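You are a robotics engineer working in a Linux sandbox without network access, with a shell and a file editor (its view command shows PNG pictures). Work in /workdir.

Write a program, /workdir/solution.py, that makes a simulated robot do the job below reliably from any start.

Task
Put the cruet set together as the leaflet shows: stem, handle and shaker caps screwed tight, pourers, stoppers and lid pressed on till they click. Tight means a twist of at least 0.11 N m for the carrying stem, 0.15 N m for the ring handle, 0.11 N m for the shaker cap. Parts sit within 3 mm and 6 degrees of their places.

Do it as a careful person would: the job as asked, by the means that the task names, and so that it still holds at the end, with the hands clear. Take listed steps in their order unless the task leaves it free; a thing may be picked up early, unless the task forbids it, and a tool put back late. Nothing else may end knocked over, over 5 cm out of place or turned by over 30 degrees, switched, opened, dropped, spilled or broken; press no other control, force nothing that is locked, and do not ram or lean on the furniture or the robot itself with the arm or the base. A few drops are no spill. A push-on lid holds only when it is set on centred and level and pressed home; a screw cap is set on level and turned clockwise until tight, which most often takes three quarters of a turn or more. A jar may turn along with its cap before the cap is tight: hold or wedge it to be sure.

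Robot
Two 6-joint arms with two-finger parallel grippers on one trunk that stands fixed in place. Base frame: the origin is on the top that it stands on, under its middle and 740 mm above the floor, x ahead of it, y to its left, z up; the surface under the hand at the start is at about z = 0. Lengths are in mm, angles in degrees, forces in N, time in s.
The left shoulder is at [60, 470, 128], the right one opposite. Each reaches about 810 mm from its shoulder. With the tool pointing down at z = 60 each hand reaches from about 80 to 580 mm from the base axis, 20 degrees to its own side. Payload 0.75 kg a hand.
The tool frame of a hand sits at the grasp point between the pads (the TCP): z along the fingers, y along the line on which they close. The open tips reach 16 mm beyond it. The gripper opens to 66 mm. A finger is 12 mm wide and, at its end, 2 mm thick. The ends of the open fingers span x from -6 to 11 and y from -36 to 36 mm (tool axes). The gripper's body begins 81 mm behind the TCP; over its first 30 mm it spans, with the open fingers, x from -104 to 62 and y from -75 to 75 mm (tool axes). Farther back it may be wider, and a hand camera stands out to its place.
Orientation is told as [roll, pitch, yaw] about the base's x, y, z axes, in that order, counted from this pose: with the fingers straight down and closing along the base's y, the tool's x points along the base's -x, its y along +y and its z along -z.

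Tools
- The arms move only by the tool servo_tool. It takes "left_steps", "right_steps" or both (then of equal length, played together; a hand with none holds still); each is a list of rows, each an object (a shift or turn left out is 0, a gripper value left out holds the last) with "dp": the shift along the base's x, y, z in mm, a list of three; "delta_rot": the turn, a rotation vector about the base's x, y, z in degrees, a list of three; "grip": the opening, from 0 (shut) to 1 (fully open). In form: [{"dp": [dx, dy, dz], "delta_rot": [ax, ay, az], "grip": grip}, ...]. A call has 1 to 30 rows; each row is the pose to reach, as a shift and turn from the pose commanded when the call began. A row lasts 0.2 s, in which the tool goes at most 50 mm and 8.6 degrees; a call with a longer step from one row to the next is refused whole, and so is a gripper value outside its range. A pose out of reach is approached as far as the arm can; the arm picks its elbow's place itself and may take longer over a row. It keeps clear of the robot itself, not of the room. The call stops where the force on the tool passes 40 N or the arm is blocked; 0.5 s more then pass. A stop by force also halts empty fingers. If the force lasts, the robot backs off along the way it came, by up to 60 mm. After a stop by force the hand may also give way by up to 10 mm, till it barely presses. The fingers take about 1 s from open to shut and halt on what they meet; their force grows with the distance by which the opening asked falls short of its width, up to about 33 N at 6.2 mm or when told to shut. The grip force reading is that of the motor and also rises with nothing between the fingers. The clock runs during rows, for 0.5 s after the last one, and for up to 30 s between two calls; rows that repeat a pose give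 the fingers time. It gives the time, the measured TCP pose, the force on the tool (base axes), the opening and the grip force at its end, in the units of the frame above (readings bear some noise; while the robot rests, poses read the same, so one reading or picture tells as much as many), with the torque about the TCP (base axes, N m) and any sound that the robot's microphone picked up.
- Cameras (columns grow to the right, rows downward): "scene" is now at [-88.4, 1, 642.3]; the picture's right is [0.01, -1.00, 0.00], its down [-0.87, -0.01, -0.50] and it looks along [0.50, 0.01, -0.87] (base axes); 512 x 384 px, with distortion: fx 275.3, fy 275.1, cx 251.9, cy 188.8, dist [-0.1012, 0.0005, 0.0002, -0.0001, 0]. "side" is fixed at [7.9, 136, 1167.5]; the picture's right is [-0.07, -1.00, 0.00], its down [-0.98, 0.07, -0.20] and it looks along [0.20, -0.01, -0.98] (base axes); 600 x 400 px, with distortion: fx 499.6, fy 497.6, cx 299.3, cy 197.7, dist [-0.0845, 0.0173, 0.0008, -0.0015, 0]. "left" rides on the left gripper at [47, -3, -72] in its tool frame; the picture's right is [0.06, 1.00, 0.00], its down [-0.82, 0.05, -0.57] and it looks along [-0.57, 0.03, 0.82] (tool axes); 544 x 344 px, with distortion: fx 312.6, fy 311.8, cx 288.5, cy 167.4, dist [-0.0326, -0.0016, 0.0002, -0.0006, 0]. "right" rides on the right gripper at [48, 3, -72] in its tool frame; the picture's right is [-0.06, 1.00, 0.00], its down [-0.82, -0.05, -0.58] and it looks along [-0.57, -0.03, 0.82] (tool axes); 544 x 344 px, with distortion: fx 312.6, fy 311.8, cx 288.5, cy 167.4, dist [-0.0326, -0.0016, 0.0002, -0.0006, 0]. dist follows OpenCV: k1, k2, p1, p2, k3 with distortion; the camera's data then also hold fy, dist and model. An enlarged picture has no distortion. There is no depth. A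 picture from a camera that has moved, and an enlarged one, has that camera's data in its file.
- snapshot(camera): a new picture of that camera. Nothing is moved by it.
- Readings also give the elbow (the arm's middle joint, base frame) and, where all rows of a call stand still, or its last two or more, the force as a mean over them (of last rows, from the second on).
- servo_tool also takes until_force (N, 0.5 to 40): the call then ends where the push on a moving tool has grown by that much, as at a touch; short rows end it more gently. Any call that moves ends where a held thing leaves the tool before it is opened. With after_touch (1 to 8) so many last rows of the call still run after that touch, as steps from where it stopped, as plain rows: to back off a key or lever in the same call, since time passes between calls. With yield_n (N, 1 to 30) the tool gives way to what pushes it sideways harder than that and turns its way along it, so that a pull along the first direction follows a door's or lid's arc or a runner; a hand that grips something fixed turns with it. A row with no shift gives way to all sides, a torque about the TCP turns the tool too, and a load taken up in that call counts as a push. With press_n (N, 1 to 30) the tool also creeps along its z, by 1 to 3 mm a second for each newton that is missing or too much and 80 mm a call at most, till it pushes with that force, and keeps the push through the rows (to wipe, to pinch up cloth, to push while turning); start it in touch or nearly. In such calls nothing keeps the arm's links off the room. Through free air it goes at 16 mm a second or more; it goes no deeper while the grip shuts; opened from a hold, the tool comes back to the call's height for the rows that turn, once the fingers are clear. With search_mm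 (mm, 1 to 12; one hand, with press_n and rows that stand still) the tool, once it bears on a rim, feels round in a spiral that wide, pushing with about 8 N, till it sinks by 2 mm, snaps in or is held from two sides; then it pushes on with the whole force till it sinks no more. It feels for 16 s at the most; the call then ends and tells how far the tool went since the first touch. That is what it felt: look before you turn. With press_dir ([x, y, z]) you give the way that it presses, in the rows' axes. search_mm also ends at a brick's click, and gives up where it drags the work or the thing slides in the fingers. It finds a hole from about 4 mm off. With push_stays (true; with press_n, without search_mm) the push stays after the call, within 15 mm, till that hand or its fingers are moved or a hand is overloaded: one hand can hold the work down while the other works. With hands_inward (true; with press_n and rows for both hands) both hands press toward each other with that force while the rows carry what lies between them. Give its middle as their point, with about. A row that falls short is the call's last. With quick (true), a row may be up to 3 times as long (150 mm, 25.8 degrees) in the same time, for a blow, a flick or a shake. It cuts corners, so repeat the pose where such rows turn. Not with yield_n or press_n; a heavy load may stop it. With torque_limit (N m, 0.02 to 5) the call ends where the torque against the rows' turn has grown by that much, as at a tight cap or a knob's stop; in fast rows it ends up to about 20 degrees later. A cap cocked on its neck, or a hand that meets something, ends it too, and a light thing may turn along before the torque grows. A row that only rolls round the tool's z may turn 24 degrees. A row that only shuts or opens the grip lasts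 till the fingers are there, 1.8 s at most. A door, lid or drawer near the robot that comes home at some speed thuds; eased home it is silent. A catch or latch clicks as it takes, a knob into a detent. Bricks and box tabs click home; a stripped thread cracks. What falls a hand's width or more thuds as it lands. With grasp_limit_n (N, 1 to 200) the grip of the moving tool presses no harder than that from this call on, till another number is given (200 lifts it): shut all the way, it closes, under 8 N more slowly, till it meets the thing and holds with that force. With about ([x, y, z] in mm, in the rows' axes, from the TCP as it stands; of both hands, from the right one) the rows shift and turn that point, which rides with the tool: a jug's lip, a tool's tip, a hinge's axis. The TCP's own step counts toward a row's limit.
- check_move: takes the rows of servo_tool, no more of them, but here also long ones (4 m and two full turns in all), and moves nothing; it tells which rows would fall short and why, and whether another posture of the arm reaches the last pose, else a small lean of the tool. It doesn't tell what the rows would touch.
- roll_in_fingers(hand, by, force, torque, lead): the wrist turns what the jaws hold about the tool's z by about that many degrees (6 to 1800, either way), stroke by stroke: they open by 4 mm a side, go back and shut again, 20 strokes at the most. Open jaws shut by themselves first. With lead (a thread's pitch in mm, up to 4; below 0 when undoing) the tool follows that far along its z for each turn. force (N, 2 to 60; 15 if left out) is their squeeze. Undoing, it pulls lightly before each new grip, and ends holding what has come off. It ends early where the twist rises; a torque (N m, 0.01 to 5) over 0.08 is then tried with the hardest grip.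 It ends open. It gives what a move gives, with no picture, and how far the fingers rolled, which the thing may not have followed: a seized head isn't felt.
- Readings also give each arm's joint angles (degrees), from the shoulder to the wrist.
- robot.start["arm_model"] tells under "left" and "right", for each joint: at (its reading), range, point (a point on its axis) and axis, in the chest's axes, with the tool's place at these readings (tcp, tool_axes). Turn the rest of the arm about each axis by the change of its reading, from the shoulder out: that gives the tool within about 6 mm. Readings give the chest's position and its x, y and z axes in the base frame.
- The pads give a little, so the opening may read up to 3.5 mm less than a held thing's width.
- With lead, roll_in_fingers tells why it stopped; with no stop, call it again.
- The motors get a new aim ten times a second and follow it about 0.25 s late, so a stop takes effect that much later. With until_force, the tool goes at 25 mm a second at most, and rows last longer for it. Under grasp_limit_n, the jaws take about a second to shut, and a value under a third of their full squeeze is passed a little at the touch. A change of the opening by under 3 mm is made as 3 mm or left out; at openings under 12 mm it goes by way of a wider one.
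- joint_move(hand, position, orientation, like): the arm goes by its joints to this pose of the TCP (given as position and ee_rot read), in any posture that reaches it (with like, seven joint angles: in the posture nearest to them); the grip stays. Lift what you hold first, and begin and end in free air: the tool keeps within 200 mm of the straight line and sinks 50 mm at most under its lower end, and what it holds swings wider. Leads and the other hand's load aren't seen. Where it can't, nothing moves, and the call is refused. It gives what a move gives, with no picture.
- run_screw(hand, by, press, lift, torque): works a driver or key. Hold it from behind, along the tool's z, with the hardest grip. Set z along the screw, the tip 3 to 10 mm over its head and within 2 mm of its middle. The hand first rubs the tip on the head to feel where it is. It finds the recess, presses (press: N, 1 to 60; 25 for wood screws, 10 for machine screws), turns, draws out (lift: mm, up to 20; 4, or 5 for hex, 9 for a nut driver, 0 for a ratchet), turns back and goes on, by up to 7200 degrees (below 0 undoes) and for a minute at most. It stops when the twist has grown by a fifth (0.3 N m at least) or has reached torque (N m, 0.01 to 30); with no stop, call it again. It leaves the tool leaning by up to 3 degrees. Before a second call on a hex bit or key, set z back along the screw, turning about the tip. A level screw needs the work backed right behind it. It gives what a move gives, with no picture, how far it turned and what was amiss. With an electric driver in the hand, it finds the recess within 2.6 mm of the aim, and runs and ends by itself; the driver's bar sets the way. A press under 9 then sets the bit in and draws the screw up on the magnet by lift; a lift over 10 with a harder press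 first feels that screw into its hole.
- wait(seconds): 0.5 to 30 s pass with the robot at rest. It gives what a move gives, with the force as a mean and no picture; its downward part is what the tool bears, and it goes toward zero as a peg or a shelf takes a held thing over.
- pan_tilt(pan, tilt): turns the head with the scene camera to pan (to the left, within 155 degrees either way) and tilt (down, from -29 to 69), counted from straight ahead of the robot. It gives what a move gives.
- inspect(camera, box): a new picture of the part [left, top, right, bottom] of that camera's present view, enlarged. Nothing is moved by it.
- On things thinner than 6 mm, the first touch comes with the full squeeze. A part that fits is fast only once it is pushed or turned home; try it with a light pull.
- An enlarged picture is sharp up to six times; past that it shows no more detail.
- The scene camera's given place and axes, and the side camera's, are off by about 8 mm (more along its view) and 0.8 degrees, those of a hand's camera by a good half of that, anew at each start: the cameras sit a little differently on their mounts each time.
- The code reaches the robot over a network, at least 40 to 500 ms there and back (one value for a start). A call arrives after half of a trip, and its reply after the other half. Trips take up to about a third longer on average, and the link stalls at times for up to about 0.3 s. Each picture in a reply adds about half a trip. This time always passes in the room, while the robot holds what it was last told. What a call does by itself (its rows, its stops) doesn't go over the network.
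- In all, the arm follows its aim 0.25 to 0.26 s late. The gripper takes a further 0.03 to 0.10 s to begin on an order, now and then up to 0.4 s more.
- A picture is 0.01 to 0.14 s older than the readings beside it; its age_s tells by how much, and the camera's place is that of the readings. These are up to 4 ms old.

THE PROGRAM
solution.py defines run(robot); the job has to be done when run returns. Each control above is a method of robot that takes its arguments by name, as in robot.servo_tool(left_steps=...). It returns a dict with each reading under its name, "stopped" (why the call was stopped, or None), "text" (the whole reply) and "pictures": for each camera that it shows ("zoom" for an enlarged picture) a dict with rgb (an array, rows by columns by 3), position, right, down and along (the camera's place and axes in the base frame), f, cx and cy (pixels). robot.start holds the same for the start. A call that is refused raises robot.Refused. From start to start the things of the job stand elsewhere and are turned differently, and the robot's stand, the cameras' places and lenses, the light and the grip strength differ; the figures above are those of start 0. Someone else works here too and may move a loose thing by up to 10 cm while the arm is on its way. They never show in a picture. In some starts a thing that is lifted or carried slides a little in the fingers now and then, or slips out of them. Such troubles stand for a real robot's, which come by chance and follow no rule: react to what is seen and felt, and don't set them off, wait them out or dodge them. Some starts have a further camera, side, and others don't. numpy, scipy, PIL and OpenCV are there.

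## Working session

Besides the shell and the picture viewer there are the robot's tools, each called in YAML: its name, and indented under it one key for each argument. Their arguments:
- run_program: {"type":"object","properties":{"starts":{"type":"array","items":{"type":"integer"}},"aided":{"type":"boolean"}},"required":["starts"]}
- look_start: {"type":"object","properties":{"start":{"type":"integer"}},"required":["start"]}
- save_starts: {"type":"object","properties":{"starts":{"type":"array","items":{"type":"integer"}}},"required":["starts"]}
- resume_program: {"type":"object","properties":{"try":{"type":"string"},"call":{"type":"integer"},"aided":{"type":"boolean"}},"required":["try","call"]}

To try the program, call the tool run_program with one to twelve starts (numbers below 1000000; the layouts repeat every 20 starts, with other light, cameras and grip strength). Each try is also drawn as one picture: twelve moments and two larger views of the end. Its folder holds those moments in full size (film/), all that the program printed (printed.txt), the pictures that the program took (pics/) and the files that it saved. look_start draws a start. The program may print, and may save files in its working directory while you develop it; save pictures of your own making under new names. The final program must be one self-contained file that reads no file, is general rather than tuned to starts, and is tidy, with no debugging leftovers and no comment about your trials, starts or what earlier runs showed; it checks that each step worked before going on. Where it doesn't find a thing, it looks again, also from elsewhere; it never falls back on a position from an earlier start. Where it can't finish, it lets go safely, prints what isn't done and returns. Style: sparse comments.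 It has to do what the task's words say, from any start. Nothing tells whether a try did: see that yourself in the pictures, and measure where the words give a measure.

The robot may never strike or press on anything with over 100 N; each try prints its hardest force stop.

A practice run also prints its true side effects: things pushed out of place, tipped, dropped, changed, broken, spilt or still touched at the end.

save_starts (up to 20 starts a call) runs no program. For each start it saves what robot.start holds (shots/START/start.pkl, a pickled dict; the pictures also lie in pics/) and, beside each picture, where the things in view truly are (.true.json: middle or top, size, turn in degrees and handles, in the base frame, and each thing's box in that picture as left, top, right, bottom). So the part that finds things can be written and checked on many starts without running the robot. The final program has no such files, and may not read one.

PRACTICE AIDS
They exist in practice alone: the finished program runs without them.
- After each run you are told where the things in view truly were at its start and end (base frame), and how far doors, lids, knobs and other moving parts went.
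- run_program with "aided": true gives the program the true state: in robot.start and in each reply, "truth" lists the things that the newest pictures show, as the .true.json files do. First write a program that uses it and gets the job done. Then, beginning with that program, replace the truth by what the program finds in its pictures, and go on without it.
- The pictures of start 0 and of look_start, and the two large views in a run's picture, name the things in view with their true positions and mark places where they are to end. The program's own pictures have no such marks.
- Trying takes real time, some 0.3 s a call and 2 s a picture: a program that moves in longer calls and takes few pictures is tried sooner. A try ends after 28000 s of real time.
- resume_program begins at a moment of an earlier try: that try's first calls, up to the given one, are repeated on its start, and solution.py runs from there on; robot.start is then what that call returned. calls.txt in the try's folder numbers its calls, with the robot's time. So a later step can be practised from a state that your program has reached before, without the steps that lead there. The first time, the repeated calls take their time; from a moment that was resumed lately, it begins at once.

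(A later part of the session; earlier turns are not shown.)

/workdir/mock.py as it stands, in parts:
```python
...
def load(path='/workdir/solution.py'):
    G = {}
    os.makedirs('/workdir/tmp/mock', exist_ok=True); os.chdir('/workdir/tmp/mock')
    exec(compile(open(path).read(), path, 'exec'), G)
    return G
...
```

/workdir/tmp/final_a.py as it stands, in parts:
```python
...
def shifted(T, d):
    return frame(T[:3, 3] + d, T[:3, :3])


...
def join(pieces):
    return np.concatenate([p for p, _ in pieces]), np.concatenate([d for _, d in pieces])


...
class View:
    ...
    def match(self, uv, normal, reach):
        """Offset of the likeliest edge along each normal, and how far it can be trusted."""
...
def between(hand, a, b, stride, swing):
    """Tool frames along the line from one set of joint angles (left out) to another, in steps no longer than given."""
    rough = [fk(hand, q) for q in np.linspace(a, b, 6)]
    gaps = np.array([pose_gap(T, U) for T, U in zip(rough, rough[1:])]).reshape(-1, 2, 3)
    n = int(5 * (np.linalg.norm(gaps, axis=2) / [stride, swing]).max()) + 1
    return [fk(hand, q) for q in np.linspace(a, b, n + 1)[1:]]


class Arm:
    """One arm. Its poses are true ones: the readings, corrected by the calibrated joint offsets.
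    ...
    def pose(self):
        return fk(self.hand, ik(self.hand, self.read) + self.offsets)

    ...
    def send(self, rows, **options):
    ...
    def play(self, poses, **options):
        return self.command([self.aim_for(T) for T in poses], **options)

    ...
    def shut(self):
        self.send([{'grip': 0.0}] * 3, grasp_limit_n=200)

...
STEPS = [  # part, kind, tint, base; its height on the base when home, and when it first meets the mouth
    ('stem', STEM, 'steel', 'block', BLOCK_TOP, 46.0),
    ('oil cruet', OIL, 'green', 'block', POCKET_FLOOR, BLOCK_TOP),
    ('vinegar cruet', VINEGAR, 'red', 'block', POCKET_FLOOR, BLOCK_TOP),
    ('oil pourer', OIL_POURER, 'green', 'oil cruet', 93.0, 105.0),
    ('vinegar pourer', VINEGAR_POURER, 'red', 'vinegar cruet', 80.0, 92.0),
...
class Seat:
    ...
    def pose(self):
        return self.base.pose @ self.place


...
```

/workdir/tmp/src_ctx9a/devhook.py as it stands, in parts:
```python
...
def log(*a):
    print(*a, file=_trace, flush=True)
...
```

run_program:
  starts: [300,301,302,303,304,305,306,307,308,309,310,311]

```text
start 300: the program ran to its end; ended at 1721 s after 1115 calls; force stops 0; side effects: none; picture: runs/029_start300/film.png
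truly, at the start (base frame, mm): cruet block middle [259.0, -60.0, 23.0], turned 4.0 degrees; oil cruet middle [357.0, 249.0, 57.0], turned -87.0 degrees; vinegar cruet middle [376.0, -329.0, 50.0], turned -82.0 degrees; salt shaker middle [197.0, 257.0, 35.0], turned -87.0 degrees; pepper shaker middle [220.0, -367.0, 35.0], turned -82.0 degrees; toothpick pot middle [203.0, 135.0, 39.0], turned -87.0 degrees; carrying stem middle [377.0, 145.0, 69.0], turned -87.0 degrees; ring handle middle [377.0, -228.0, 34.0], turned -82.0 degrees; oil pourer middle [277.0, 260.0, 24.0], turned -87.0 degrees; oil stopper middle [280.0, 200.0, 15.0], turned -87.0 degrees; vinegar pourer middle [277.0, -315.0, 17.0], turned -122.0 degrees; vinegar stopper middle [320.0, -310.0, 12.0], turned 105.0 degrees; shaker cap middle [200.0, 197.0, 11.0], turned -87.0 degrees; shaker cap middle [212.0, -308.0, 11.0], turned -82.0 degrees; toothpick lid middle [203.0, -247.0, 14.0], turned -82.0 degrees; parts tray middle [296.0, -296.0, 9.0], turned -82.0 degrees
truly, at the end (base frame, mm): cruet block middle [257.0, -61.0, 23.0], turned 5.0 degrees; oil cruet middle [192.0, -31.0, 66.0], turned -4.0 degrees; vinegar cruet middle [318.0, -20.0, 59.0], turned 169.0 degrees; salt shaker middle [194.0, -99.0, 44.0], turned -86.0 degrees; pepper shaker middle [326.0, -88.0, 44.0], turned -176.0 degrees; toothpick pot middle [260.0, -94.0, 48.0], turned -86.0 degrees; carrying stem middle [254.0, -25.0, 100.0], turned -172.0 degrees; ring handle middle [254.0, -25.0, 185.0], turned 1.0 degrees; oil pourer middle [192.0, -31.0, 125.0], turned 173.0 degrees; oil stopper middle [192.0, -31.0, 140.0], turned -157.0 degrees; vinegar pourer middle [317.0, -20.0, 112.0], turned -135.0 degrees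; vinegar stopper middle [317.0, -20.0, 127.0], turned -86.0 degrees; shaker cap middle [194.0, -99.0, 72.0], turned -114.0 degrees; shaker cap middle [326.0, -88.0, 72.0], turned 57.0 degrees; toothpick lid middle [260.0, -94.0, 85.0], turned -121.0 degrees; parts tray middle [295.0, -296.0, 9.0], turned -82.0 degrees
Setback: the salt shaker has slipped out of the fingers
Setback: the salt shaker has slipped out of the fingers
Setback: the fingers do not get down to the ring
The cruet set is put together.

start 301: the program ran to its end; ended at 1424 s after 940 calls; force stops 0; side effects: none; picture: runs/029_start301/film.png
truly, at the start (base frame, mm): cruet block middle [278.0, -37.0, 23.0], turned -88.0 degrees; oil cruet middle [355.0, 245.0, 57.0], turned -90.0 degrees; vinegar cruet middle [373.0, -315.0, 50.0], turned -88.0 degrees; salt shaker middle [195.0, 260.0, 35.0], turned -90.0 degrees; pepper shaker middle [214.0, -336.0, 35.0], turned -88.0 degrees; toothpick pot middle [195.0, 138.0, 39.0], turned -90.0 degrees; carrying stem middle [370.0, 140.0, 69.0], turned -90.0 degrees; ring handle middle [384.0, -214.0, 34.0], turned -88.0 degrees; oil pourer middle [275.0, 260.0, 24.0], turned -90.0 degrees; oil stopper middle [311.0, 171.0, 12.0], turned -174.0 degrees; vinegar pourer middle [262.0, -280.0, 17.0], turned -13.0 degrees; vinegar stopper middle [314.0, -293.0, 12.0], turned -124.0 degrees; shaker cap middle [195.0, 200.0, 11.0], turned -90.0 degrees; shaker cap middle [211.0, -276.0, 11.0], turned -88.0 degrees; toothpick lid middle [209.0, -214.0, 14.0], turned -88.0 degrees; parts tray middle [296.0, -273.0, 9.0], turned -88.0 degrees
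truly, at the end (base frame, mm): cruet block middle [278.0, -38.0, 23.0], turned -89.0 degrees; oil cruet middle [313.0, 25.0, 66.0], turned -88.0 degrees; vinegar cruet middle [316.0, -100.0, 59.0], turned 168.0 degrees; salt shaker middle [244.0, 27.0, 44.0], turned 89.0 degrees; pepper shaker middle [247.0, -105.0, 44.0], turned -1.0 degrees; toothpick pot middle [245.0, -40.0, 48.0], turned 92.0 degrees; carrying stem middle [314.0, -38.0, 100.0], turned -148.0 degrees; ring handle middle [314.0, -38.0, 185.0], turned 92.0 degrees; oil pourer middle [313.0, 25.0, 125.0], turned -44.0 degrees; oil stopper middle [313.0, 25.0, 140.0], turned 54.0 degrees; vinegar pourer middle [316.0, -100.0, 112.0], turned -174.0 degrees; vinegar stopper middle [316.0, -100.0, 127.0], turned -164.0 degrees; shaker cap middle [244.0, 27.0, 72.0], turned -134.0 degrees; shaker cap middle [247.0, -105.0, 72.0], turned -88.0 degrees; toothpick lid middle [245.0, -40.0, 85.0], turned 50.0 degrees; parts tray middle [296.0, -274.0, 9.0], turned -88.0 degrees
The cruet set is put together.

start 302: the program ran to its end; ended at 1548 s after 1071 calls; force stops 0; side effects: none; picture: runs/029_start302/film.png
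truly, at the start (base frame, mm): cruet block middle [350.0, -39.0, 23.0], turned -152.0 degrees; oil cruet middle [466.0, 252.0, 57.0], turned -91.0 degrees; vinegar cruet middle [455.0, -345.0, 50.0], turned -90.0 degrees; salt shaker middle [307.0, 269.0, 35.0], turned -91.0 degrees; pepper shaker middle [295.0, -360.0, 35.0], turned -90.0 degrees; toothpick pot middle [305.0, 147.0, 39.0], turned -91.0 degrees; carrying stem middle [480.0, 147.0, 69.0], turned -91.0 degrees; ring handle middle [470.0, -245.0, 34.0], turned -90.0 degrees; oil pourer middle [361.0, 276.0, 17.0], turned -141.0 degrees; oil stopper middle [420.0, 181.0, 12.0], turned 107.0 degrees; vinegar pourer middle [375.0, -360.0, 24.0], turned -90.0 degrees; vinegar stopper middle [427.0, -278.0, 12.0], turned 34.0 degrees; shaker cap middle [306.0, 209.0, 11.0], turned -91.0 degrees; shaker cap middle [295.0, -300.0, 11.0], turned -90.0 degrees; toothpick lid middle [295.0, -238.0, 14.0], turned -90.0 degrees; parts tray middle [391.0, 208.0, 9.0], turned -91.0 degrees
truly, at the end (base frame, mm): cruet block middle [350.0, -41.0, 23.0], turned -153.0 degrees; oil cruet middle [422.0, -46.0, 66.0], turned -74.0 degrees; vinegar cruet middle [310.0, -101.0, 59.0], turned 22.0 degrees; salt shaker middle [394.0, 18.0, 44.0], turned -156.0 degrees; pepper shaker middle [276.0, -41.0, 44.0], turned 25.0 degrees; toothpick pot middle [335.0, -12.0, 48.0], turned 85.0 degrees; carrying stem middle [366.0, -73.0, 100.0], turned -179.0 degrees; ring handle middle [366.0, -73.0, 185.0], turned -167.0 degrees; oil pourer middle [422.0, -46.0, 125.0], turned 126.0 degrees; oil stopper middle [422.0, -46.0, 140.0], turned 60.0 degrees; vinegar pourer middle [310.0, -101.0, 112.0], turned -138.0 degrees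; vinegar stopper middle [310.0, -101.0, 127.0], turned 14.0 degrees; shaker cap middle [394.0, 18.0, 72.0], turned 114.0 degrees; shaker cap middle [276.0, -41.0, 72.0], turned -110.0 degrees; toothpick lid middle [335.0, -12.0, 85.0], turned 72.0 degrees; parts tray middle [380.0, -300.0, 9.0], turned -90.0 degrees
Setback: the vinegar stopper is not where it was seen
The cruet set is put together.

start 303: the program ran to its end; ended at 1694 s after 954 calls; force stops 0; side effects: none; picture: runs/029_start303/film.png
truly, at the start (base frame, mm): cruet block middle [169.0, 15.0, 23.0], turned -89.0 degrees; oil cruet middle [265.0, 267.0, 57.0], turned -113.0 degrees; vinegar cruet middle [259.0, -272.0, 50.0], turned -88.0 degrees; salt shaker middle [95.0, 310.0, 35.0], turned -90.0 degrees; pepper shaker middle [100.0, -293.0, 35.0], turned -88.0 degrees; toothpick pot middle [95.0, 188.0, 39.0], turned -90.0 degrees; carrying stem middle [270.0, 190.0, 69.0], turned -90.0 degrees; ring handle middle [270.0, -172.0, 34.0], turned -88.0 degrees; oil pourer middle [175.0, 310.0, 24.0], turned -90.0 degrees; oil stopper middle [147.0, 235.0, 12.0], turned 145.0 degrees; vinegar pourer middle [187.0, -264.0, 17.0], turned 7.0 degrees; vinegar stopper middle [200.0, -222.0, 12.0], turned -67.0 degrees; shaker cap middle [95.0, 250.0, 11.0], turned -90.0 degrees; shaker cap middle [97.0, -233.0, 11.0], turned -88.0 degrees; toothpick lid middle [95.0, -171.0, 14.0], turned -88.0 degrees; orange t-shirt middle [473.0, -91.0, 32.0], its own corners (two of the hem, then the upper outer ends) [[394.0, -95.0, 1.0], [466.0, -87.0, 1.0], [522.0, -189.0, 1.0], [418.0, -14.0, 1.0]], the middle of its top edge [557.0, -114.0, 5.0], 21% lying open
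truly, at the end (base frame, mm): cruet block middle [169.0, 16.0, 23.0], turned -89.0 degrees; oil cruet middle [203.0, 80.0, 66.0], turned -142.0 degrees; vinegar cruet middle [207.0, -45.0, 59.0], turned 168.0 degrees; salt shaker middle [135.0, 82.0, 44.0], turned 179.0 degrees; pepper shaker middle [137.0, -50.0, 44.0], turned 179.0 degrees; toothpick pot middle [136.0, 15.0, 48.0], turned 45.0 degrees; carrying stem middle [205.0, 17.0, 100.0], turned 59.0 degrees; ring handle middle [205.0, 17.0, 185.0], turned -134.0 degrees; oil pourer middle [203.0, 80.0, 125.0], turned -137.0 degrees; oil stopper middle [203.0, 80.0, 140.0], turned 45.0 degrees; vinegar pourer middle [207.0, -45.0, 112.0], turned 159.0 degrees; vinegar stopper middle [207.0, -45.0, 127.0], turned 175.0 degrees; shaker cap middle [135.0, 82.0, 72.0], turned -60.0 degrees; shaker cap middle [137.0, -50.0, 72.0], turned -60.0 degrees; toothpick lid middle [136.0, 16.0, 86.0], turned 47.0 degrees; leaflet middle [456.0, 317.0, 133.0], turned -96.0 degrees
The cruet set is put together.

start 304: the program ran to its end; ended at 1880 s after 988 calls; force stops 0; side effects: none; picture: runs/029_start304/film.png
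truly, at the start (base frame, mm): cruet block middle [329.0, -15.0, 23.0], turned -87.0 degrees; oil cruet middle [417.0, 246.0, 57.0], turned 73.0 degrees; vinegar cruet middle [416.0, -290.0, 50.0], turned -90.0 degrees; salt shaker middle [255.0, 305.0, 35.0], turned -90.0 degrees; pepper shaker middle [256.0, -304.0, 35.0], turned -90.0 degrees; toothpick pot middle [255.0, 183.0, 39.0], turned -90.0 degrees; carrying stem middle [430.0, 185.0, 69.0], turned -90.0 degrees; ring handle middle [431.0, -190.0, 34.0], turned -90.0 degrees; oil pourer middle [304.0, 290.0, 17.0], turned -129.0 degrees; oil stopper middle [335.0, 245.0, 15.0], turned -90.0 degrees; vinegar pourer middle [336.0, -304.0, 24.0], turned -90.0 degrees; vinegar stopper middle [336.0, -244.0, 15.0], turned -90.0 degrees; shaker cap middle [255.0, 245.0, 11.0], turned -90.0 degrees; shaker cap middle [256.0, -244.0, 11.0], turned -90.0 degrees; toothpick lid middle [256.0, -182.0, 14.0], turned -90.0 degrees; parts tray middle [341.0, -244.0, 9.0], turned -90.0 degrees
truly, at the end (base frame, mm): cruet block middle [328.0, -17.0, 23.0], turned -88.0 degrees; oil cruet middle [362.0, 48.0, 66.0], turned 56.0 degrees; vinegar cruet middle [366.0, -78.0, 59.0], turned 162.0 degrees; salt shaker middle [293.0, 48.0, 44.0], turned 89.0 degrees; pepper shaker middle [297.0, -84.0, 44.0], turned 0.0 degrees; toothpick pot middle [296.0, -17.0, 48.0], turned 100.0 degrees; carrying stem middle [364.0, -16.0, 100.0], turned -164.0 degrees; ring handle middle [364.0, -16.0, 185.0], turned -92.0 degrees; oil pourer middle [362.0, 48.0, 125.0], turned -81.0 degrees; oil stopper middle [362.0, 48.0, 140.0], turned -149.0 degrees; vinegar pourer middle [366.0, -78.0, 112.0], turned 1.0 degrees; vinegar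 stopper middle [366.0, -78.0, 127.0], turned 62.0 degrees; shaker cap middle [293.0, 48.0, 72.0], turned -135.0 degrees; shaker cap middle [297.0, -84.0, 72.0], turned 35.0 degrees; toothpick lid middle [296.0, -17.0, 86.0], turned 45.0 degrees; parts tray middle [337.0, -246.0, 9.0], turned -90.0 degrees
Setback: the pepper cap is not where it was seen
The cruet set is put together.

start 305: the program ran to its end; ended at 1572 s after 1117 calls; force stops 0; side effects: none; picture: runs/029_start305/film.png
truly, at the start (base frame, mm): cruet block middle [273.0, -30.0, 23.0], turned 9.0 degrees; oil cruet middle [355.0, 245.0, 57.0], turned -90.0 degrees; vinegar cruet middle [349.0, -342.0, 50.0], turned -91.0 degrees; salt shaker middle [195.0, 260.0, 35.0], turned -90.0 degrees; pepper shaker middle [189.0, -356.0, 35.0], turned -91.0 degrees; toothpick pot middle [195.0, 138.0, 39.0], turned -90.0 degrees; carrying stem middle [370.0, 140.0, 69.0], turned -90.0 degrees; ring handle middle [365.0, -243.0, 34.0], turned -91.0 degrees; oil pourer middle [275.0, 260.0, 24.0], turned -90.0 degrees; oil stopper middle [281.0, 186.0, 12.0], turned 100.0 degrees; vinegar pourer middle [269.0, -357.0, 24.0], turned -91.0 degrees; vinegar stopper middle [292.0, -305.0, 12.0], turned -110.0 degrees; shaker cap middle [195.0, 200.0, 11.0], turned -90.0 degrees; shaker cap middle [190.0, -296.0, 11.0], turned -91.0 degrees; toothpick lid middle [190.0, -234.0, 14.0], turned -91.0 degrees; leaflet middle [532.0, 262.0, 133.0], turned -91.0 degrees
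truly, at the end (base frame, mm): cruet block middle [270.0, -20.0, 23.0], turned 9.0 degrees; oil cruet middle [201.0, 6.0, 66.0], turned 82.0 degrees; vinegar cruet middle [327.0, 27.0, 59.0], turned 177.0 degrees; salt shaker middle [210.0, -62.0, 44.0], turned 97.0 degrees; pepper shaker middle [340.0, -42.0, 44.0], turned -173.0 degrees; toothpick pot middle [274.0, -52.0, 48.0], turned -82.0 degrees; carrying stem middle [264.0, 16.0, 100.0], turned -156.0 degrees; ring handle middle [264.0, 16.0, 185.0], turned -176.0 degrees; oil pourer middle [201.0, 6.0, 125.0], turned 173.0 degrees; oil stopper middle [201.0, 6.0, 140.0], turned 159.0 degrees; vinegar stopper middle [327.0, 27.0, 127.0], turned -98.0 degrees; shaker cap middle [210.0, -62.0, 72.0], turned 82.0 degrees; shaker cap middle [340.0, -42.0, 72.0], turned 36.0 degrees; toothpick lid middle [274.0, -52.0, 85.0], turned -127.0 degrees; parts tray middle [273.0, -298.0, 9.0], turned -91.0 degrees; parts tray middle [278.0, 203.0, 9.0], turned -90.0 degrees
The cruet set is put together.

start 306: the program ran to its end; ended at 1482 s after 915 calls; force stops 0; side effects: none; picture: runs/029_start306/film.png
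truly, at the start (base frame, mm): cruet block middle [273.0, -42.0, 23.0], turned -91.0 degrees; oil cruet middle [356.0, 219.0, 57.0], turned -166.0 degrees; vinegar cruet middle [354.0, -342.0, 50.0], turned -95.0 degrees; salt shaker middle [195.0, 249.0, 35.0], turned -86.0 degrees; pepper shaker middle [193.0, -344.0, 35.0], turned -95.0 degrees; toothpick pot middle [204.0, 127.0, 39.0], turned -86.0 degrees; carrying stem middle [378.0, 142.0, 69.0], turned -86.0 degrees; ring handle middle [377.0, -243.0, 34.0], turned -95.0 degrees; oil pourer middle [275.0, 255.0, 24.0], turned -86.0 degrees; oil stopper middle [279.0, 195.0, 15.0], turned -86.0 degrees; vinegar pourer middle [273.0, -350.0, 24.0], turned -95.0 degrees; vinegar stopper middle [249.0, -295.0, 12.0], turned -167.0 degrees; shaker cap middle [200.0, 189.0, 11.0], turned -86.0 degrees; shaker cap middle [198.0, -284.0, 11.0], turned -95.0 degrees; toothpick lid middle [203.0, -222.0, 14.0], turned -95.0 degrees; parts tray middle [284.0, 195.0, 9.0], turned -86.0 degrees
truly, at the end (base frame, mm): cruet block middle [273.0, -46.0, 23.0], turned -93.0 degrees; oil cruet middle [312.0, 14.0, 66.0], turned 174.0 degrees; vinegar cruet middle [305.0, -111.0, 59.0], turned 155.0 degrees; salt shaker middle [244.0, 22.0, 44.0], turned 84.0 degrees; pepper shaker middle [236.0, -110.0, 44.0], turned -5.0 degrees; toothpick pot middle [239.0, -44.0, 48.0], turned 92.0 degrees; carrying stem middle [309.0, -48.0, 100.0], turned -165.0 degrees; ring handle middle [309.0, -48.0, 185.0], turned -90.0 degrees; oil pourer middle [312.0, 14.0, 125.0], turned -179.0 degrees; oil stopper middle [312.0, 14.0, 140.0], turned -148.0 degrees; vinegar pourer middle [305.0, -111.0, 112.0], turned -173.0 degrees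; vinegar stopper middle [305.0, -111.0, 127.0], turned -93.0 degrees; shaker cap middle [244.0, 22.0, 72.0], turned -139.0 degrees; shaker cap middle [236.0, -110.0, 72.0], turned -101.0 degrees; toothpick lid middle [239.0, -44.0, 85.0], turned 35.0 degrees; parts tray middle [283.0, -291.0, 9.0], turned -95.0 degrees
Setback: the salt cap is not where it was seen
The cruet set is put together.

start 307: the program ran to its end; ended at 1468 s after 975 calls; force stops 0; side effects: none; picture: runs/029_start307/film.png
truly, at the start (base frame, mm): cruet block middle [278.0, -53.0, 23.0], turned -72.0 degrees; oil cruet middle [356.0, 247.0, 57.0], turned -100.0 degrees; vinegar cruet middle [365.0, -357.0, 50.0], turned -89.0 degrees; salt shaker middle [200.0, 289.0, 35.0], turned -100.0 degrees; pepper shaker middle [205.0, -374.0, 35.0], turned -89.0 degrees; toothpick pot middle [180.0, 169.0, 39.0], turned -100.0 degrees; carrying stem middle [353.0, 141.0, 69.0], turned -100.0 degrees; ring handle middle [379.0, -257.0, 34.0], turned -89.0 degrees; oil pourer middle [299.0, 192.0, 17.0], turned 173.0 degrees; oil stopper middle [241.0, 193.0, 12.0], turned -25.0 degrees; vinegar pourer middle [307.0, -342.0, 17.0], turned 80.0 degrees; vinegar stopper middle [250.0, -300.0, 12.0], turned -58.0 degrees; shaker cap middle [190.0, 230.0, 11.0], turned -100.0 degrees; shaker cap middle [204.0, -314.0, 11.0], turned -89.0 degrees; toothpick lid middle [204.0, -252.0, 14.0], turned -89.0 degrees; parts tray middle [289.0, -313.0, 9.0], turned -89.0 degrees
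truly, at the end (base frame, mm): cruet block middle [278.0, -56.0, 23.0], turned -73.0 degrees; oil cruet middle [295.0, 15.0, 66.0], turned -94.0 degrees; vinegar cruet middle [330.0, -105.0, 59.0], turned 169.0 degrees; salt shaker middle [227.0, -2.0, 44.0], turned 104.0 degrees; pepper shaker middle [265.0, -128.0, 44.0], turned 105.0 degrees; toothpick pot middle [246.0, -65.0, 48.0], turned 70.0 degrees; carrying stem middle [312.0, -46.0, 100.0], turned -159.0 degrees; ring handle middle [312.0, -46.0, 185.0], turned -75.0 degrees; oil pourer middle [295.0, 15.0, 125.0], turned 104.0 degrees; oil stopper middle [295.0, 15.0, 140.0], turned 77.0 degrees; vinegar pourer middle [330.0, -105.0, 112.0], turned -46.0 degrees; vinegar stopper middle [330.0, -105.0, 127.0], turned -123.0 degrees; shaker cap middle [227.0, -2.0, 72.0], turned -14.0 degrees; shaker cap middle [265.0, -128.0, 72.0], turned -29.0 degrees; toothpick lid middle [246.0, -65.0, 86.0], turned 62.0 degrees; parts tray middle [288.0, -314.0, 9.0], turned -89.0 degrees
Setback: the pepper shaker is not where it was seen
Setback: the ring has slipped out of the fingers
The cruet set is put together.

start 308: the program ran to its end; ended at 1677 s after 864 calls; force stops 0; side effects: none; picture: runs/029_start308/film.png
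truly, at the start (base frame, mm): cruet block middle [235.0, -77.0, 23.0], turned 174.0 degrees; oil cruet middle [355.0, 245.0, 57.0], turned -90.0 degrees; vinegar cruet middle [362.0, -346.0, 50.0], turned -92.0 degrees; salt shaker middle [195.0, 260.0, 35.0], turned -90.0 degrees; pepper shaker middle [202.0, -357.0, 35.0], turned -92.0 degrees; toothpick pot middle [195.0, 138.0, 39.0], turned -90.0 degrees; carrying stem middle [370.0, 140.0, 69.0], turned -90.0 degrees; ring handle middle [380.0, -247.0, 34.0], turned -92.0 degrees; oil pourer middle [275.0, 260.0, 24.0], turned -90.0 degrees; oil stopper middle [279.0, 172.0, 12.0], turned 175.0 degrees; vinegar pourer middle [260.0, -316.0, 17.0], turned 12.0 degrees; vinegar stopper middle [308.0, -292.0, 12.0], turned -6.0 degrees; shaker cap middle [195.0, 200.0, 11.0], turned -90.0 degrees; shaker cap middle [204.0, -297.0, 11.0], turned -92.0 degrees; toothpick lid middle [205.0, -235.0, 14.0], turned -92.0 degrees; parts tray middle [289.0, -299.0, 9.0], turned -92.0 degrees
truly, at the end (base frame, mm): cruet block middle [234.0, -82.0, 23.0], turned 173.0 degrees; oil cruet middle [293.0, -125.0, 66.0], turned -91.0 degrees; vinegar cruet middle [167.0, -109.0, 59.0], turned -35.0 degrees; salt shaker middle [304.0, -57.0, 44.0], turned -10.0 degrees; pepper shaker middle [173.0, -40.0, 44.0], turned -9.0 degrees; toothpick pot middle [238.0, -49.0, 48.0], turned -27.0 degrees; carrying stem middle [229.0, -117.0, 100.0], turned 172.0 degrees; ring handle middle [229.0, -117.0, 185.0], turned 0.0 degrees; oil pourer middle [293.0, -125.0, 125.0], turned -6.0 degrees; oil stopper middle [293.0, -125.0, 140.0], turned 83.0 degrees; vinegar pourer middle [167.0, -109.0, 112.0], turned 125.0 degrees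; vinegar stopper middle [167.0, -109.0, 127.0], turned 163.0 degrees; shaker cap middle [304.0, -57.0, 72.0], turned 140.0 degrees; shaker cap middle [173.0, -40.0, 72.0], turned -146.0 degrees; toothpick lid middle [238.0, -49.0, 85.0], turned -56.0 degrees; parts tray middle [291.0, -302.0, 9.0], turned -92.0 degrees
The cruet set is put together.

start 309: the program ran to its end; ended at 2199 s after 1471 calls; force stops 0; side effects: none; picture: runs/029_start309/film.png
truly, at the start (base frame, mm): cruet block middle [243.0, -19.0, 23.0], turned 3.0 degrees; oil cruet middle [362.0, 289.0, 57.0], turned -94.0 degrees; vinegar cruet middle [368.0, -295.0, 50.0], turned -90.0 degrees; salt shaker middle [203.0, 315.0, 35.0], turned -94.0 degrees; pepper shaker middle [208.0, -310.0, 35.0], turned -90.0 degrees; toothpick pot middle [195.0, 193.0, 39.0], turned -94.0 degrees; carrying stem middle [370.0, 184.0, 69.0], turned -94.0 degrees; ring handle middle [383.0, -195.0, 34.0], turned -90.0 degrees; oil pourer middle [283.0, 310.0, 24.0], turned -94.0 degrees; oil stopper middle [326.0, 234.0, 12.0], turned -94.0 degrees; vinegar pourer middle [262.0, -319.0, 17.0], turned -64.0 degrees; vinegar stopper middle [288.0, -250.0, 15.0], turned -90.0 degrees; shaker cap middle [199.0, 255.0, 11.0], turned -94.0 degrees; shaker cap middle [208.0, -250.0, 11.0], turned -90.0 degrees; toothpick lid middle [208.0, -188.0, 14.0], turned -90.0 degrees; parts tray middle [293.0, -250.0, 9.0], turned -90.0 degrees
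truly, at the end (base frame, mm): cruet block middle [243.0, -18.0, 23.0], turned 3.0 degrees; oil cruet middle [178.0, 14.0, 66.0], turned 72.0 degrees; vinegar cruet middle [303.0, 21.0, 59.0], turned 160.0 degrees; salt shaker middle [179.0, -55.0, 44.0], turned 91.0 degrees; pepper shaker middle [310.0, -48.0, 44.0], turned -179.0 degrees; toothpick pot middle [244.0, -52.0, 48.0], turned -135.0 degrees; carrying stem middle [241.0, 18.0, 100.0], turned 57.0 degrees; ring handle middle [241.0, 18.0, 185.0], turned -15.0 degrees; oil pourer middle [178.0, 14.0, 125.0], turned 140.0 degrees; oil stopper middle [178.0, 14.0, 140.0], turned 76.0 degrees; vinegar pourer middle [303.0, 21.0, 112.0], turned 149.0 degrees; vinegar stopper middle [303.0, 21.0, 127.0], turned -26.0 degrees; shaker cap middle [179.0, -55.0, 72.0], turned 67.0 degrees; shaker cap middle [310.0, -48.0, 72.0], turned 46.0 degrees; toothpick lid middle [244.0, -52.0, 85.0], turned -132.0 degrees; parts tray middle [282.0, 251.0, 9.0], turned -94.0 degrees
Setback: the vinegar pourer is not where it was seen
Setback: the oil stopper does not go into its place
Setback: the oil stopper does not go into its place
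The cruet set is put together.

start 310: the program ran to its end; ended at 1711 s after 946 calls; force stops 0; side effects: none; picture: runs/029_start310/film.png
truly, at the start (base frame, mm): cruet block middle [169.0, -15.0, 23.0], turned -95.0 degrees; oil cruet middle [257.0, 296.0, 57.0], turned -90.0 degrees; vinegar cruet middle [255.0, -295.0, 50.0], turned -90.0 degrees; salt shaker middle [97.0, 310.0, 35.0], turned -90.0 degrees; pepper shaker middle [95.0, -310.0, 35.0], turned -90.0 degrees; toothpick pot middle [98.0, 188.0, 39.0], turned -90.0 degrees; carrying stem middle [273.0, 191.0, 69.0], turned -90.0 degrees; ring handle middle [270.0, -195.0, 34.0], turned -90.0 degrees; oil pourer middle [177.0, 310.0, 24.0], turned -90.0 degrees; oil stopper middle [208.0, 242.0, 12.0], turned -38.0 degrees; vinegar pourer middle [152.0, -299.0, 17.0], turned -149.0 degrees; vinegar stopper middle [195.0, -265.0, 12.0], turned 83.0 degrees; shaker cap middle [97.0, 250.0, 11.0], turned -90.0 degrees; shaker cap middle [95.0, -250.0, 11.0], turned -90.0 degrees; toothpick lid middle [95.0, -188.0, 14.0], turned -90.0 degrees; leaflet middle [452.0, 257.0, 133.0], turned -92.0 degrees
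truly, at the end (base frame, mm): cruet block middle [169.0, -16.0, 23.0], turned -96.0 degrees; oil cruet middle [212.0, 43.0, 66.0], turned -115.0 degrees; vinegar cruet middle [200.0, -83.0, 59.0], turned 160.0 degrees; salt shaker middle [143.0, 53.0, 44.0], turned 172.0 degrees; pepper shaker middle [130.0, -79.0, 44.0], turned -97.0 degrees; toothpick pot middle [136.0, -12.0, 48.0], turned 131.0 degrees; carrying stem middle [205.0, -20.0, 100.0], turned -171.0 degrees; ring handle middle [205.0, -20.0, 185.0], turned 86.0 degrees; oil pourer middle [212.0, 43.0, 125.0], turned -4.0 degrees; oil stopper middle [212.0, 43.0, 140.0], turned 146.0 degrees; vinegar pourer middle [200.0, -83.0, 112.0], turned -153.0 degrees; vinegar stopper middle [200.0, -83.0, 127.0], turned -171.0 degrees; shaker cap middle [143.0, 53.0, 72.0], turned -57.0 degrees; shaker cap middle [130.0, -79.0, 72.0], turned -127.0 degrees; toothpick lid middle [136.0, -12.0, 85.0], turned 40.0 degrees; parts tray middle [182.0, 252.0, 9.0], turned -89.0 degrees
The cruet set is put together.

start 311: the program ran to its end; ended at 2064 s after 1235 calls; force stops 0; side effects: none; picture: runs/029_start311/film.png
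truly, at the start (base frame, mm): cruet block middle [241.0, -49.0, 23.0], turned -114.0 degrees; oil cruet middle [342.0, 220.0, 57.0], turned 9.0 degrees; vinegar cruet middle [355.0, -345.0, 50.0], turned -90.0 degrees; salt shaker middle [195.0, 260.0, 35.0], turned -90.0 degrees; pepper shaker middle [195.0, -360.0, 35.0], turned -90.0 degrees; toothpick pot middle [195.0, 138.0, 39.0], turned -90.0 degrees; carrying stem middle [370.0, 140.0, 69.0], turned -90.0 degrees; ring handle middle [370.0, -245.0, 34.0], turned -90.0 degrees; oil pourer middle [275.0, 260.0, 24.0], turned -90.0 degrees; oil stopper middle [249.0, 182.0, 12.0], turned 13.0 degrees; vinegar pourer middle [251.0, -348.0, 17.0], turned -104.0 degrees; vinegar stopper middle [301.0, -278.0, 12.0], turned -127.0 degrees; shaker cap middle [195.0, 200.0, 11.0], turned -90.0 degrees; shaker cap middle [195.0, -300.0, 11.0], turned -90.0 degrees; toothpick lid middle [195.0, -238.0, 14.0], turned -90.0 degrees; parts tray middle [280.0, -300.0, 9.0], turned -90.0 degrees
truly, at the end (base frame, mm): cruet block middle [242.0, -50.0, 23.0], turned -114.0 degrees; oil cruet middle [301.0, -8.0, 66.0], turned -27.0 degrees; vinegar cruet middle [249.0, -121.0, 59.0], turned 131.0 degrees; salt shaker middle [238.0, 24.0, 44.0], turned 154.0 degrees; pepper shaker middle [185.0, -97.0, 44.0], turned 64.0 degrees; toothpick pot middle [212.0, -37.0, 48.0], turned 114.0 degrees; carrying stem middle [274.0, -65.0, 100.0], turned -157.0 degrees; ring handle middle [274.0, -65.0, 185.0], turned 67.0 degrees; oil pourer middle [301.0, -8.0, 125.0], turned 172.0 degrees; oil stopper middle [301.0, -8.0, 140.0], turned 83.0 degrees; vinegar pourer middle [249.0, -121.0, 112.0], turned -165.0 degrees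; vinegar stopper middle [249.0, -121.0, 127.0], turned -136.0 degrees; shaker cap middle [238.0, 24.0, 72.0], turned -159.0 degrees; shaker cap middle [185.0, -97.0, 72.0], turned -115.0 degrees; toothpick lid middle [212.0, -37.0, 86.0], turned 21.0 degrees; parts tray middle [276.0, -301.0, 9.0], turned -90.0 degrees
Setback: the vinegar stopper is not where it was seen
Setback: the ring has slipped out of the fingers
The cruet set is put together.
```

View /workdir/runs/029_start300/film.png

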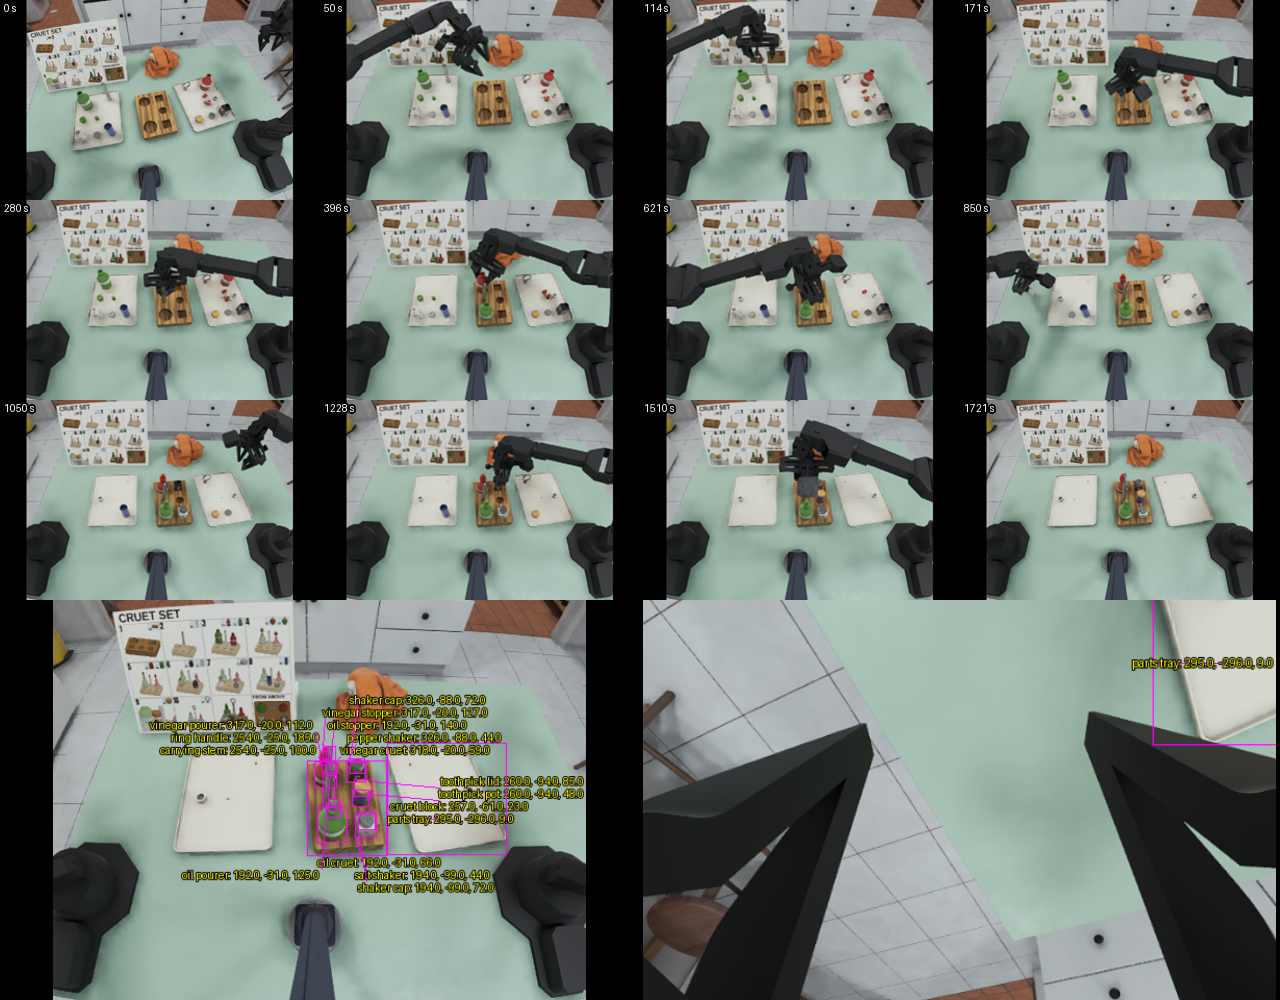

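```bash
cd /workdir; ls runs/029_start300; cat runs/029_start300/printed.txt; for s in 300 307 311; do echo == $s; grep -n -B3 -A1 "left the tool" runs/029_start$s/calls.txt | cut -c1-260; done; head -3 runs/029_start300/calls.txt | cut -c1-300
```

```text
calls.txt
film
film.png
pics
printed.txt
solution.py
Setback: the salt shaker has slipped out of the fingers
Setback: the salt shaker has slipped out of the fingers
Setback: the fingers do not get down to the ring
The cruet set is put together.
== 300
== 307
== 311
1 1.2 s pan_tilt
2 2.0 s joint_move
3 4.5 s servo_tool
```

```bash
cd /workdir && cat > tmp/x.py <<'EOF'
import glob,re,numpy as np
for f in sorted(glob.glob('runs/02[2-7]_*/trace.txt')):
    L=open(f).read().split('\n'); part=None; out=[]; seen=set(); held=False; pecked=False
    for i,l in enumerate(L):
        if l.startswith('CHECKPOINT'): part=l.split()[1]
        if l.startswith('   found'): held=True; pecked=False; k=0
        if l.startswith('   peck'): pecked=True
        if l.startswith('   seated') or l.startswith('SETBACK') or l.startswith('CHOOSE'): held=False
        m=re.match(r'   fit (\d+) (\w+) call (\d+) share ([\d.]+) n (\d+) moved \[([^\]]*)\]',l)
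        if m and held and not pecked and m[2].lower().split('_')[-1] in (part.split('_')[-1], part.split('_')[0] if 'cruet' in part else '') and m[3] not in seen:
            same=[re.match(r'   fit (\d+) (\w+) call (\d+) share ([\d.]+) n (\d+) moved \[([^\]]*)\]',x) for x in L[i:i+3]]
            same=[s for s in same if s and s[3]==m[3]]
            b=max(same,key=lambda s: float(s[4])); seen.add(m[3]); k+=1
            d=np.array(b[6].split(),float)
            if k>1 and np.linalg.norm(d[:3])>2.2 and float(b[4])>.45: out.append(f'{part}#{k} {b[4]} {d[:3].tolist()} r{np.linalg.norm(d[3:]):.0f}')
    if out: print(f.split('/')[1][:12],' | '.join(out))
EOF
python3 - < tmp/x.py | cut -c1-330
```

```text
023_start175 salt_shaker#3 0.67 [-0.2, -1.2, -3.5] r2 | pepper_cap#3 0.92 [-0.0, -0.1, -2.4] r1
024_start181 salt_shaker#3 0.60 [3.3, 0.5, -1.3] r4
024_start184 pot#2 0.63 [5.2, -3.6, -1.2] r5 | pot#3 0.72 [6.0, -0.1, 1.7] r5
024_start187 pepper_cap#3 0.86 [-0.1, 0.2, -2.4] r2
024_start190 vinegar_cruet#2 0.61 [0.7, 3.8, -0.0] r3 | vinegar_cruet#3 0.57 [-1.4, 2.2, 0.1] r2 | pepper_cap#3 0.87 [0.2, 0.0, -3.5] r0
024_start196 oil_cruet#3 0.71 [1.4, 0.7, -4.5] r0
024_start198 stem#2 0.76 [1.5, 2.1, -3.3] r2
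024_start199 salt_shaker#3 0.78 [-0.5, 0.2, -4.0] r1
026_start224 oil_cruet#2 0.61 [1.0, 2.0, 4.7] r2
026_start227 oil_cruet#2 0.65 [1.8, 2.7, 0.6] r3 | pot#2 0.67 [5.5, 0.3, -0.9] r4 | pot#3 0.73 [5.0, -1.9, 1.3] r4
026_start231 oil_stopper#3 0.91 [-0.0, 1.1, -2.0] r2
026_start235 oil_pourer#3 0.82 [-0.1, -0.1, -2.9] r0 | pot#2 0.72 [4.1, -0.4, -0.6] r3
026_start238 oil_cruet#3 0.74 [0.0, 0.6, -4.6] r0
027_start243 pot#2 0.62 [2.0, 1.2, -0.8] r2
027_start245 salt_cap#3 0.91 [0.3, 0.0, -2.7] r1 | pot#2 0.71 [0.9, 2.9, -1.1] r1
027_start247 pepper_shaker#3 0.71 [1.1, 0.5, -4.9] r1
027_start254 vinegar_pourer#3 0.77 [-0.2, 0.3, -3.0] r1
027_start255 pot#3 0.86 [-0.9, -2.0, 0.7] r2
027_start257 oil_pourer#3 0.69 [-0.0, 0.0, -3.4] r0
027_start259 pot#2 0.67 [5.8, 0.3, -1.0] r5 | pot#3 0.81 [5.7, -0.6, 1.3] r5
```

```bash
cd /workdir && cat > exp/drop.py <<'EOF'

_start = int(os.getcwd().split('start')[-1])
_rng = np.random.default_rng(_start)
_names = [s[0] for s in STEPS]
DROPS = {_names[(_start + k) % 14] for k in (0, 3, 5, 8, 11)} if _start >= 320 else set()
log('DROPS', DROPS)
_follow = Arm.follow
def follow(self, postures):
    if self.load and self.load.name in DROPS:
        DROPS.discard(self.load.name)
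        path = [T for a, b in zip(postures, postures[1:]) for T in between(self.hand, a, b, 20.0, 7.5)]
        n = int(_rng.integers(2, 7))
        self.play(path[:n])
        log('DROP', self.load.name, n, self.load.pose[:3, 3])
        self.send([{'grip': min(1.0, (self.width + 14) / 66)}] * 4)
        self.send([{'grip': 1.0}] * 8)
        self.play([shifted(self.pose, k * 20 * Z) for k in range(1, 6)])
        self.shut()
    _follow(self, postures)
Arm.follow = follow
EOF
python3 build.py src/devhook.py exp/drop.py
```

```text
2076 lines
```

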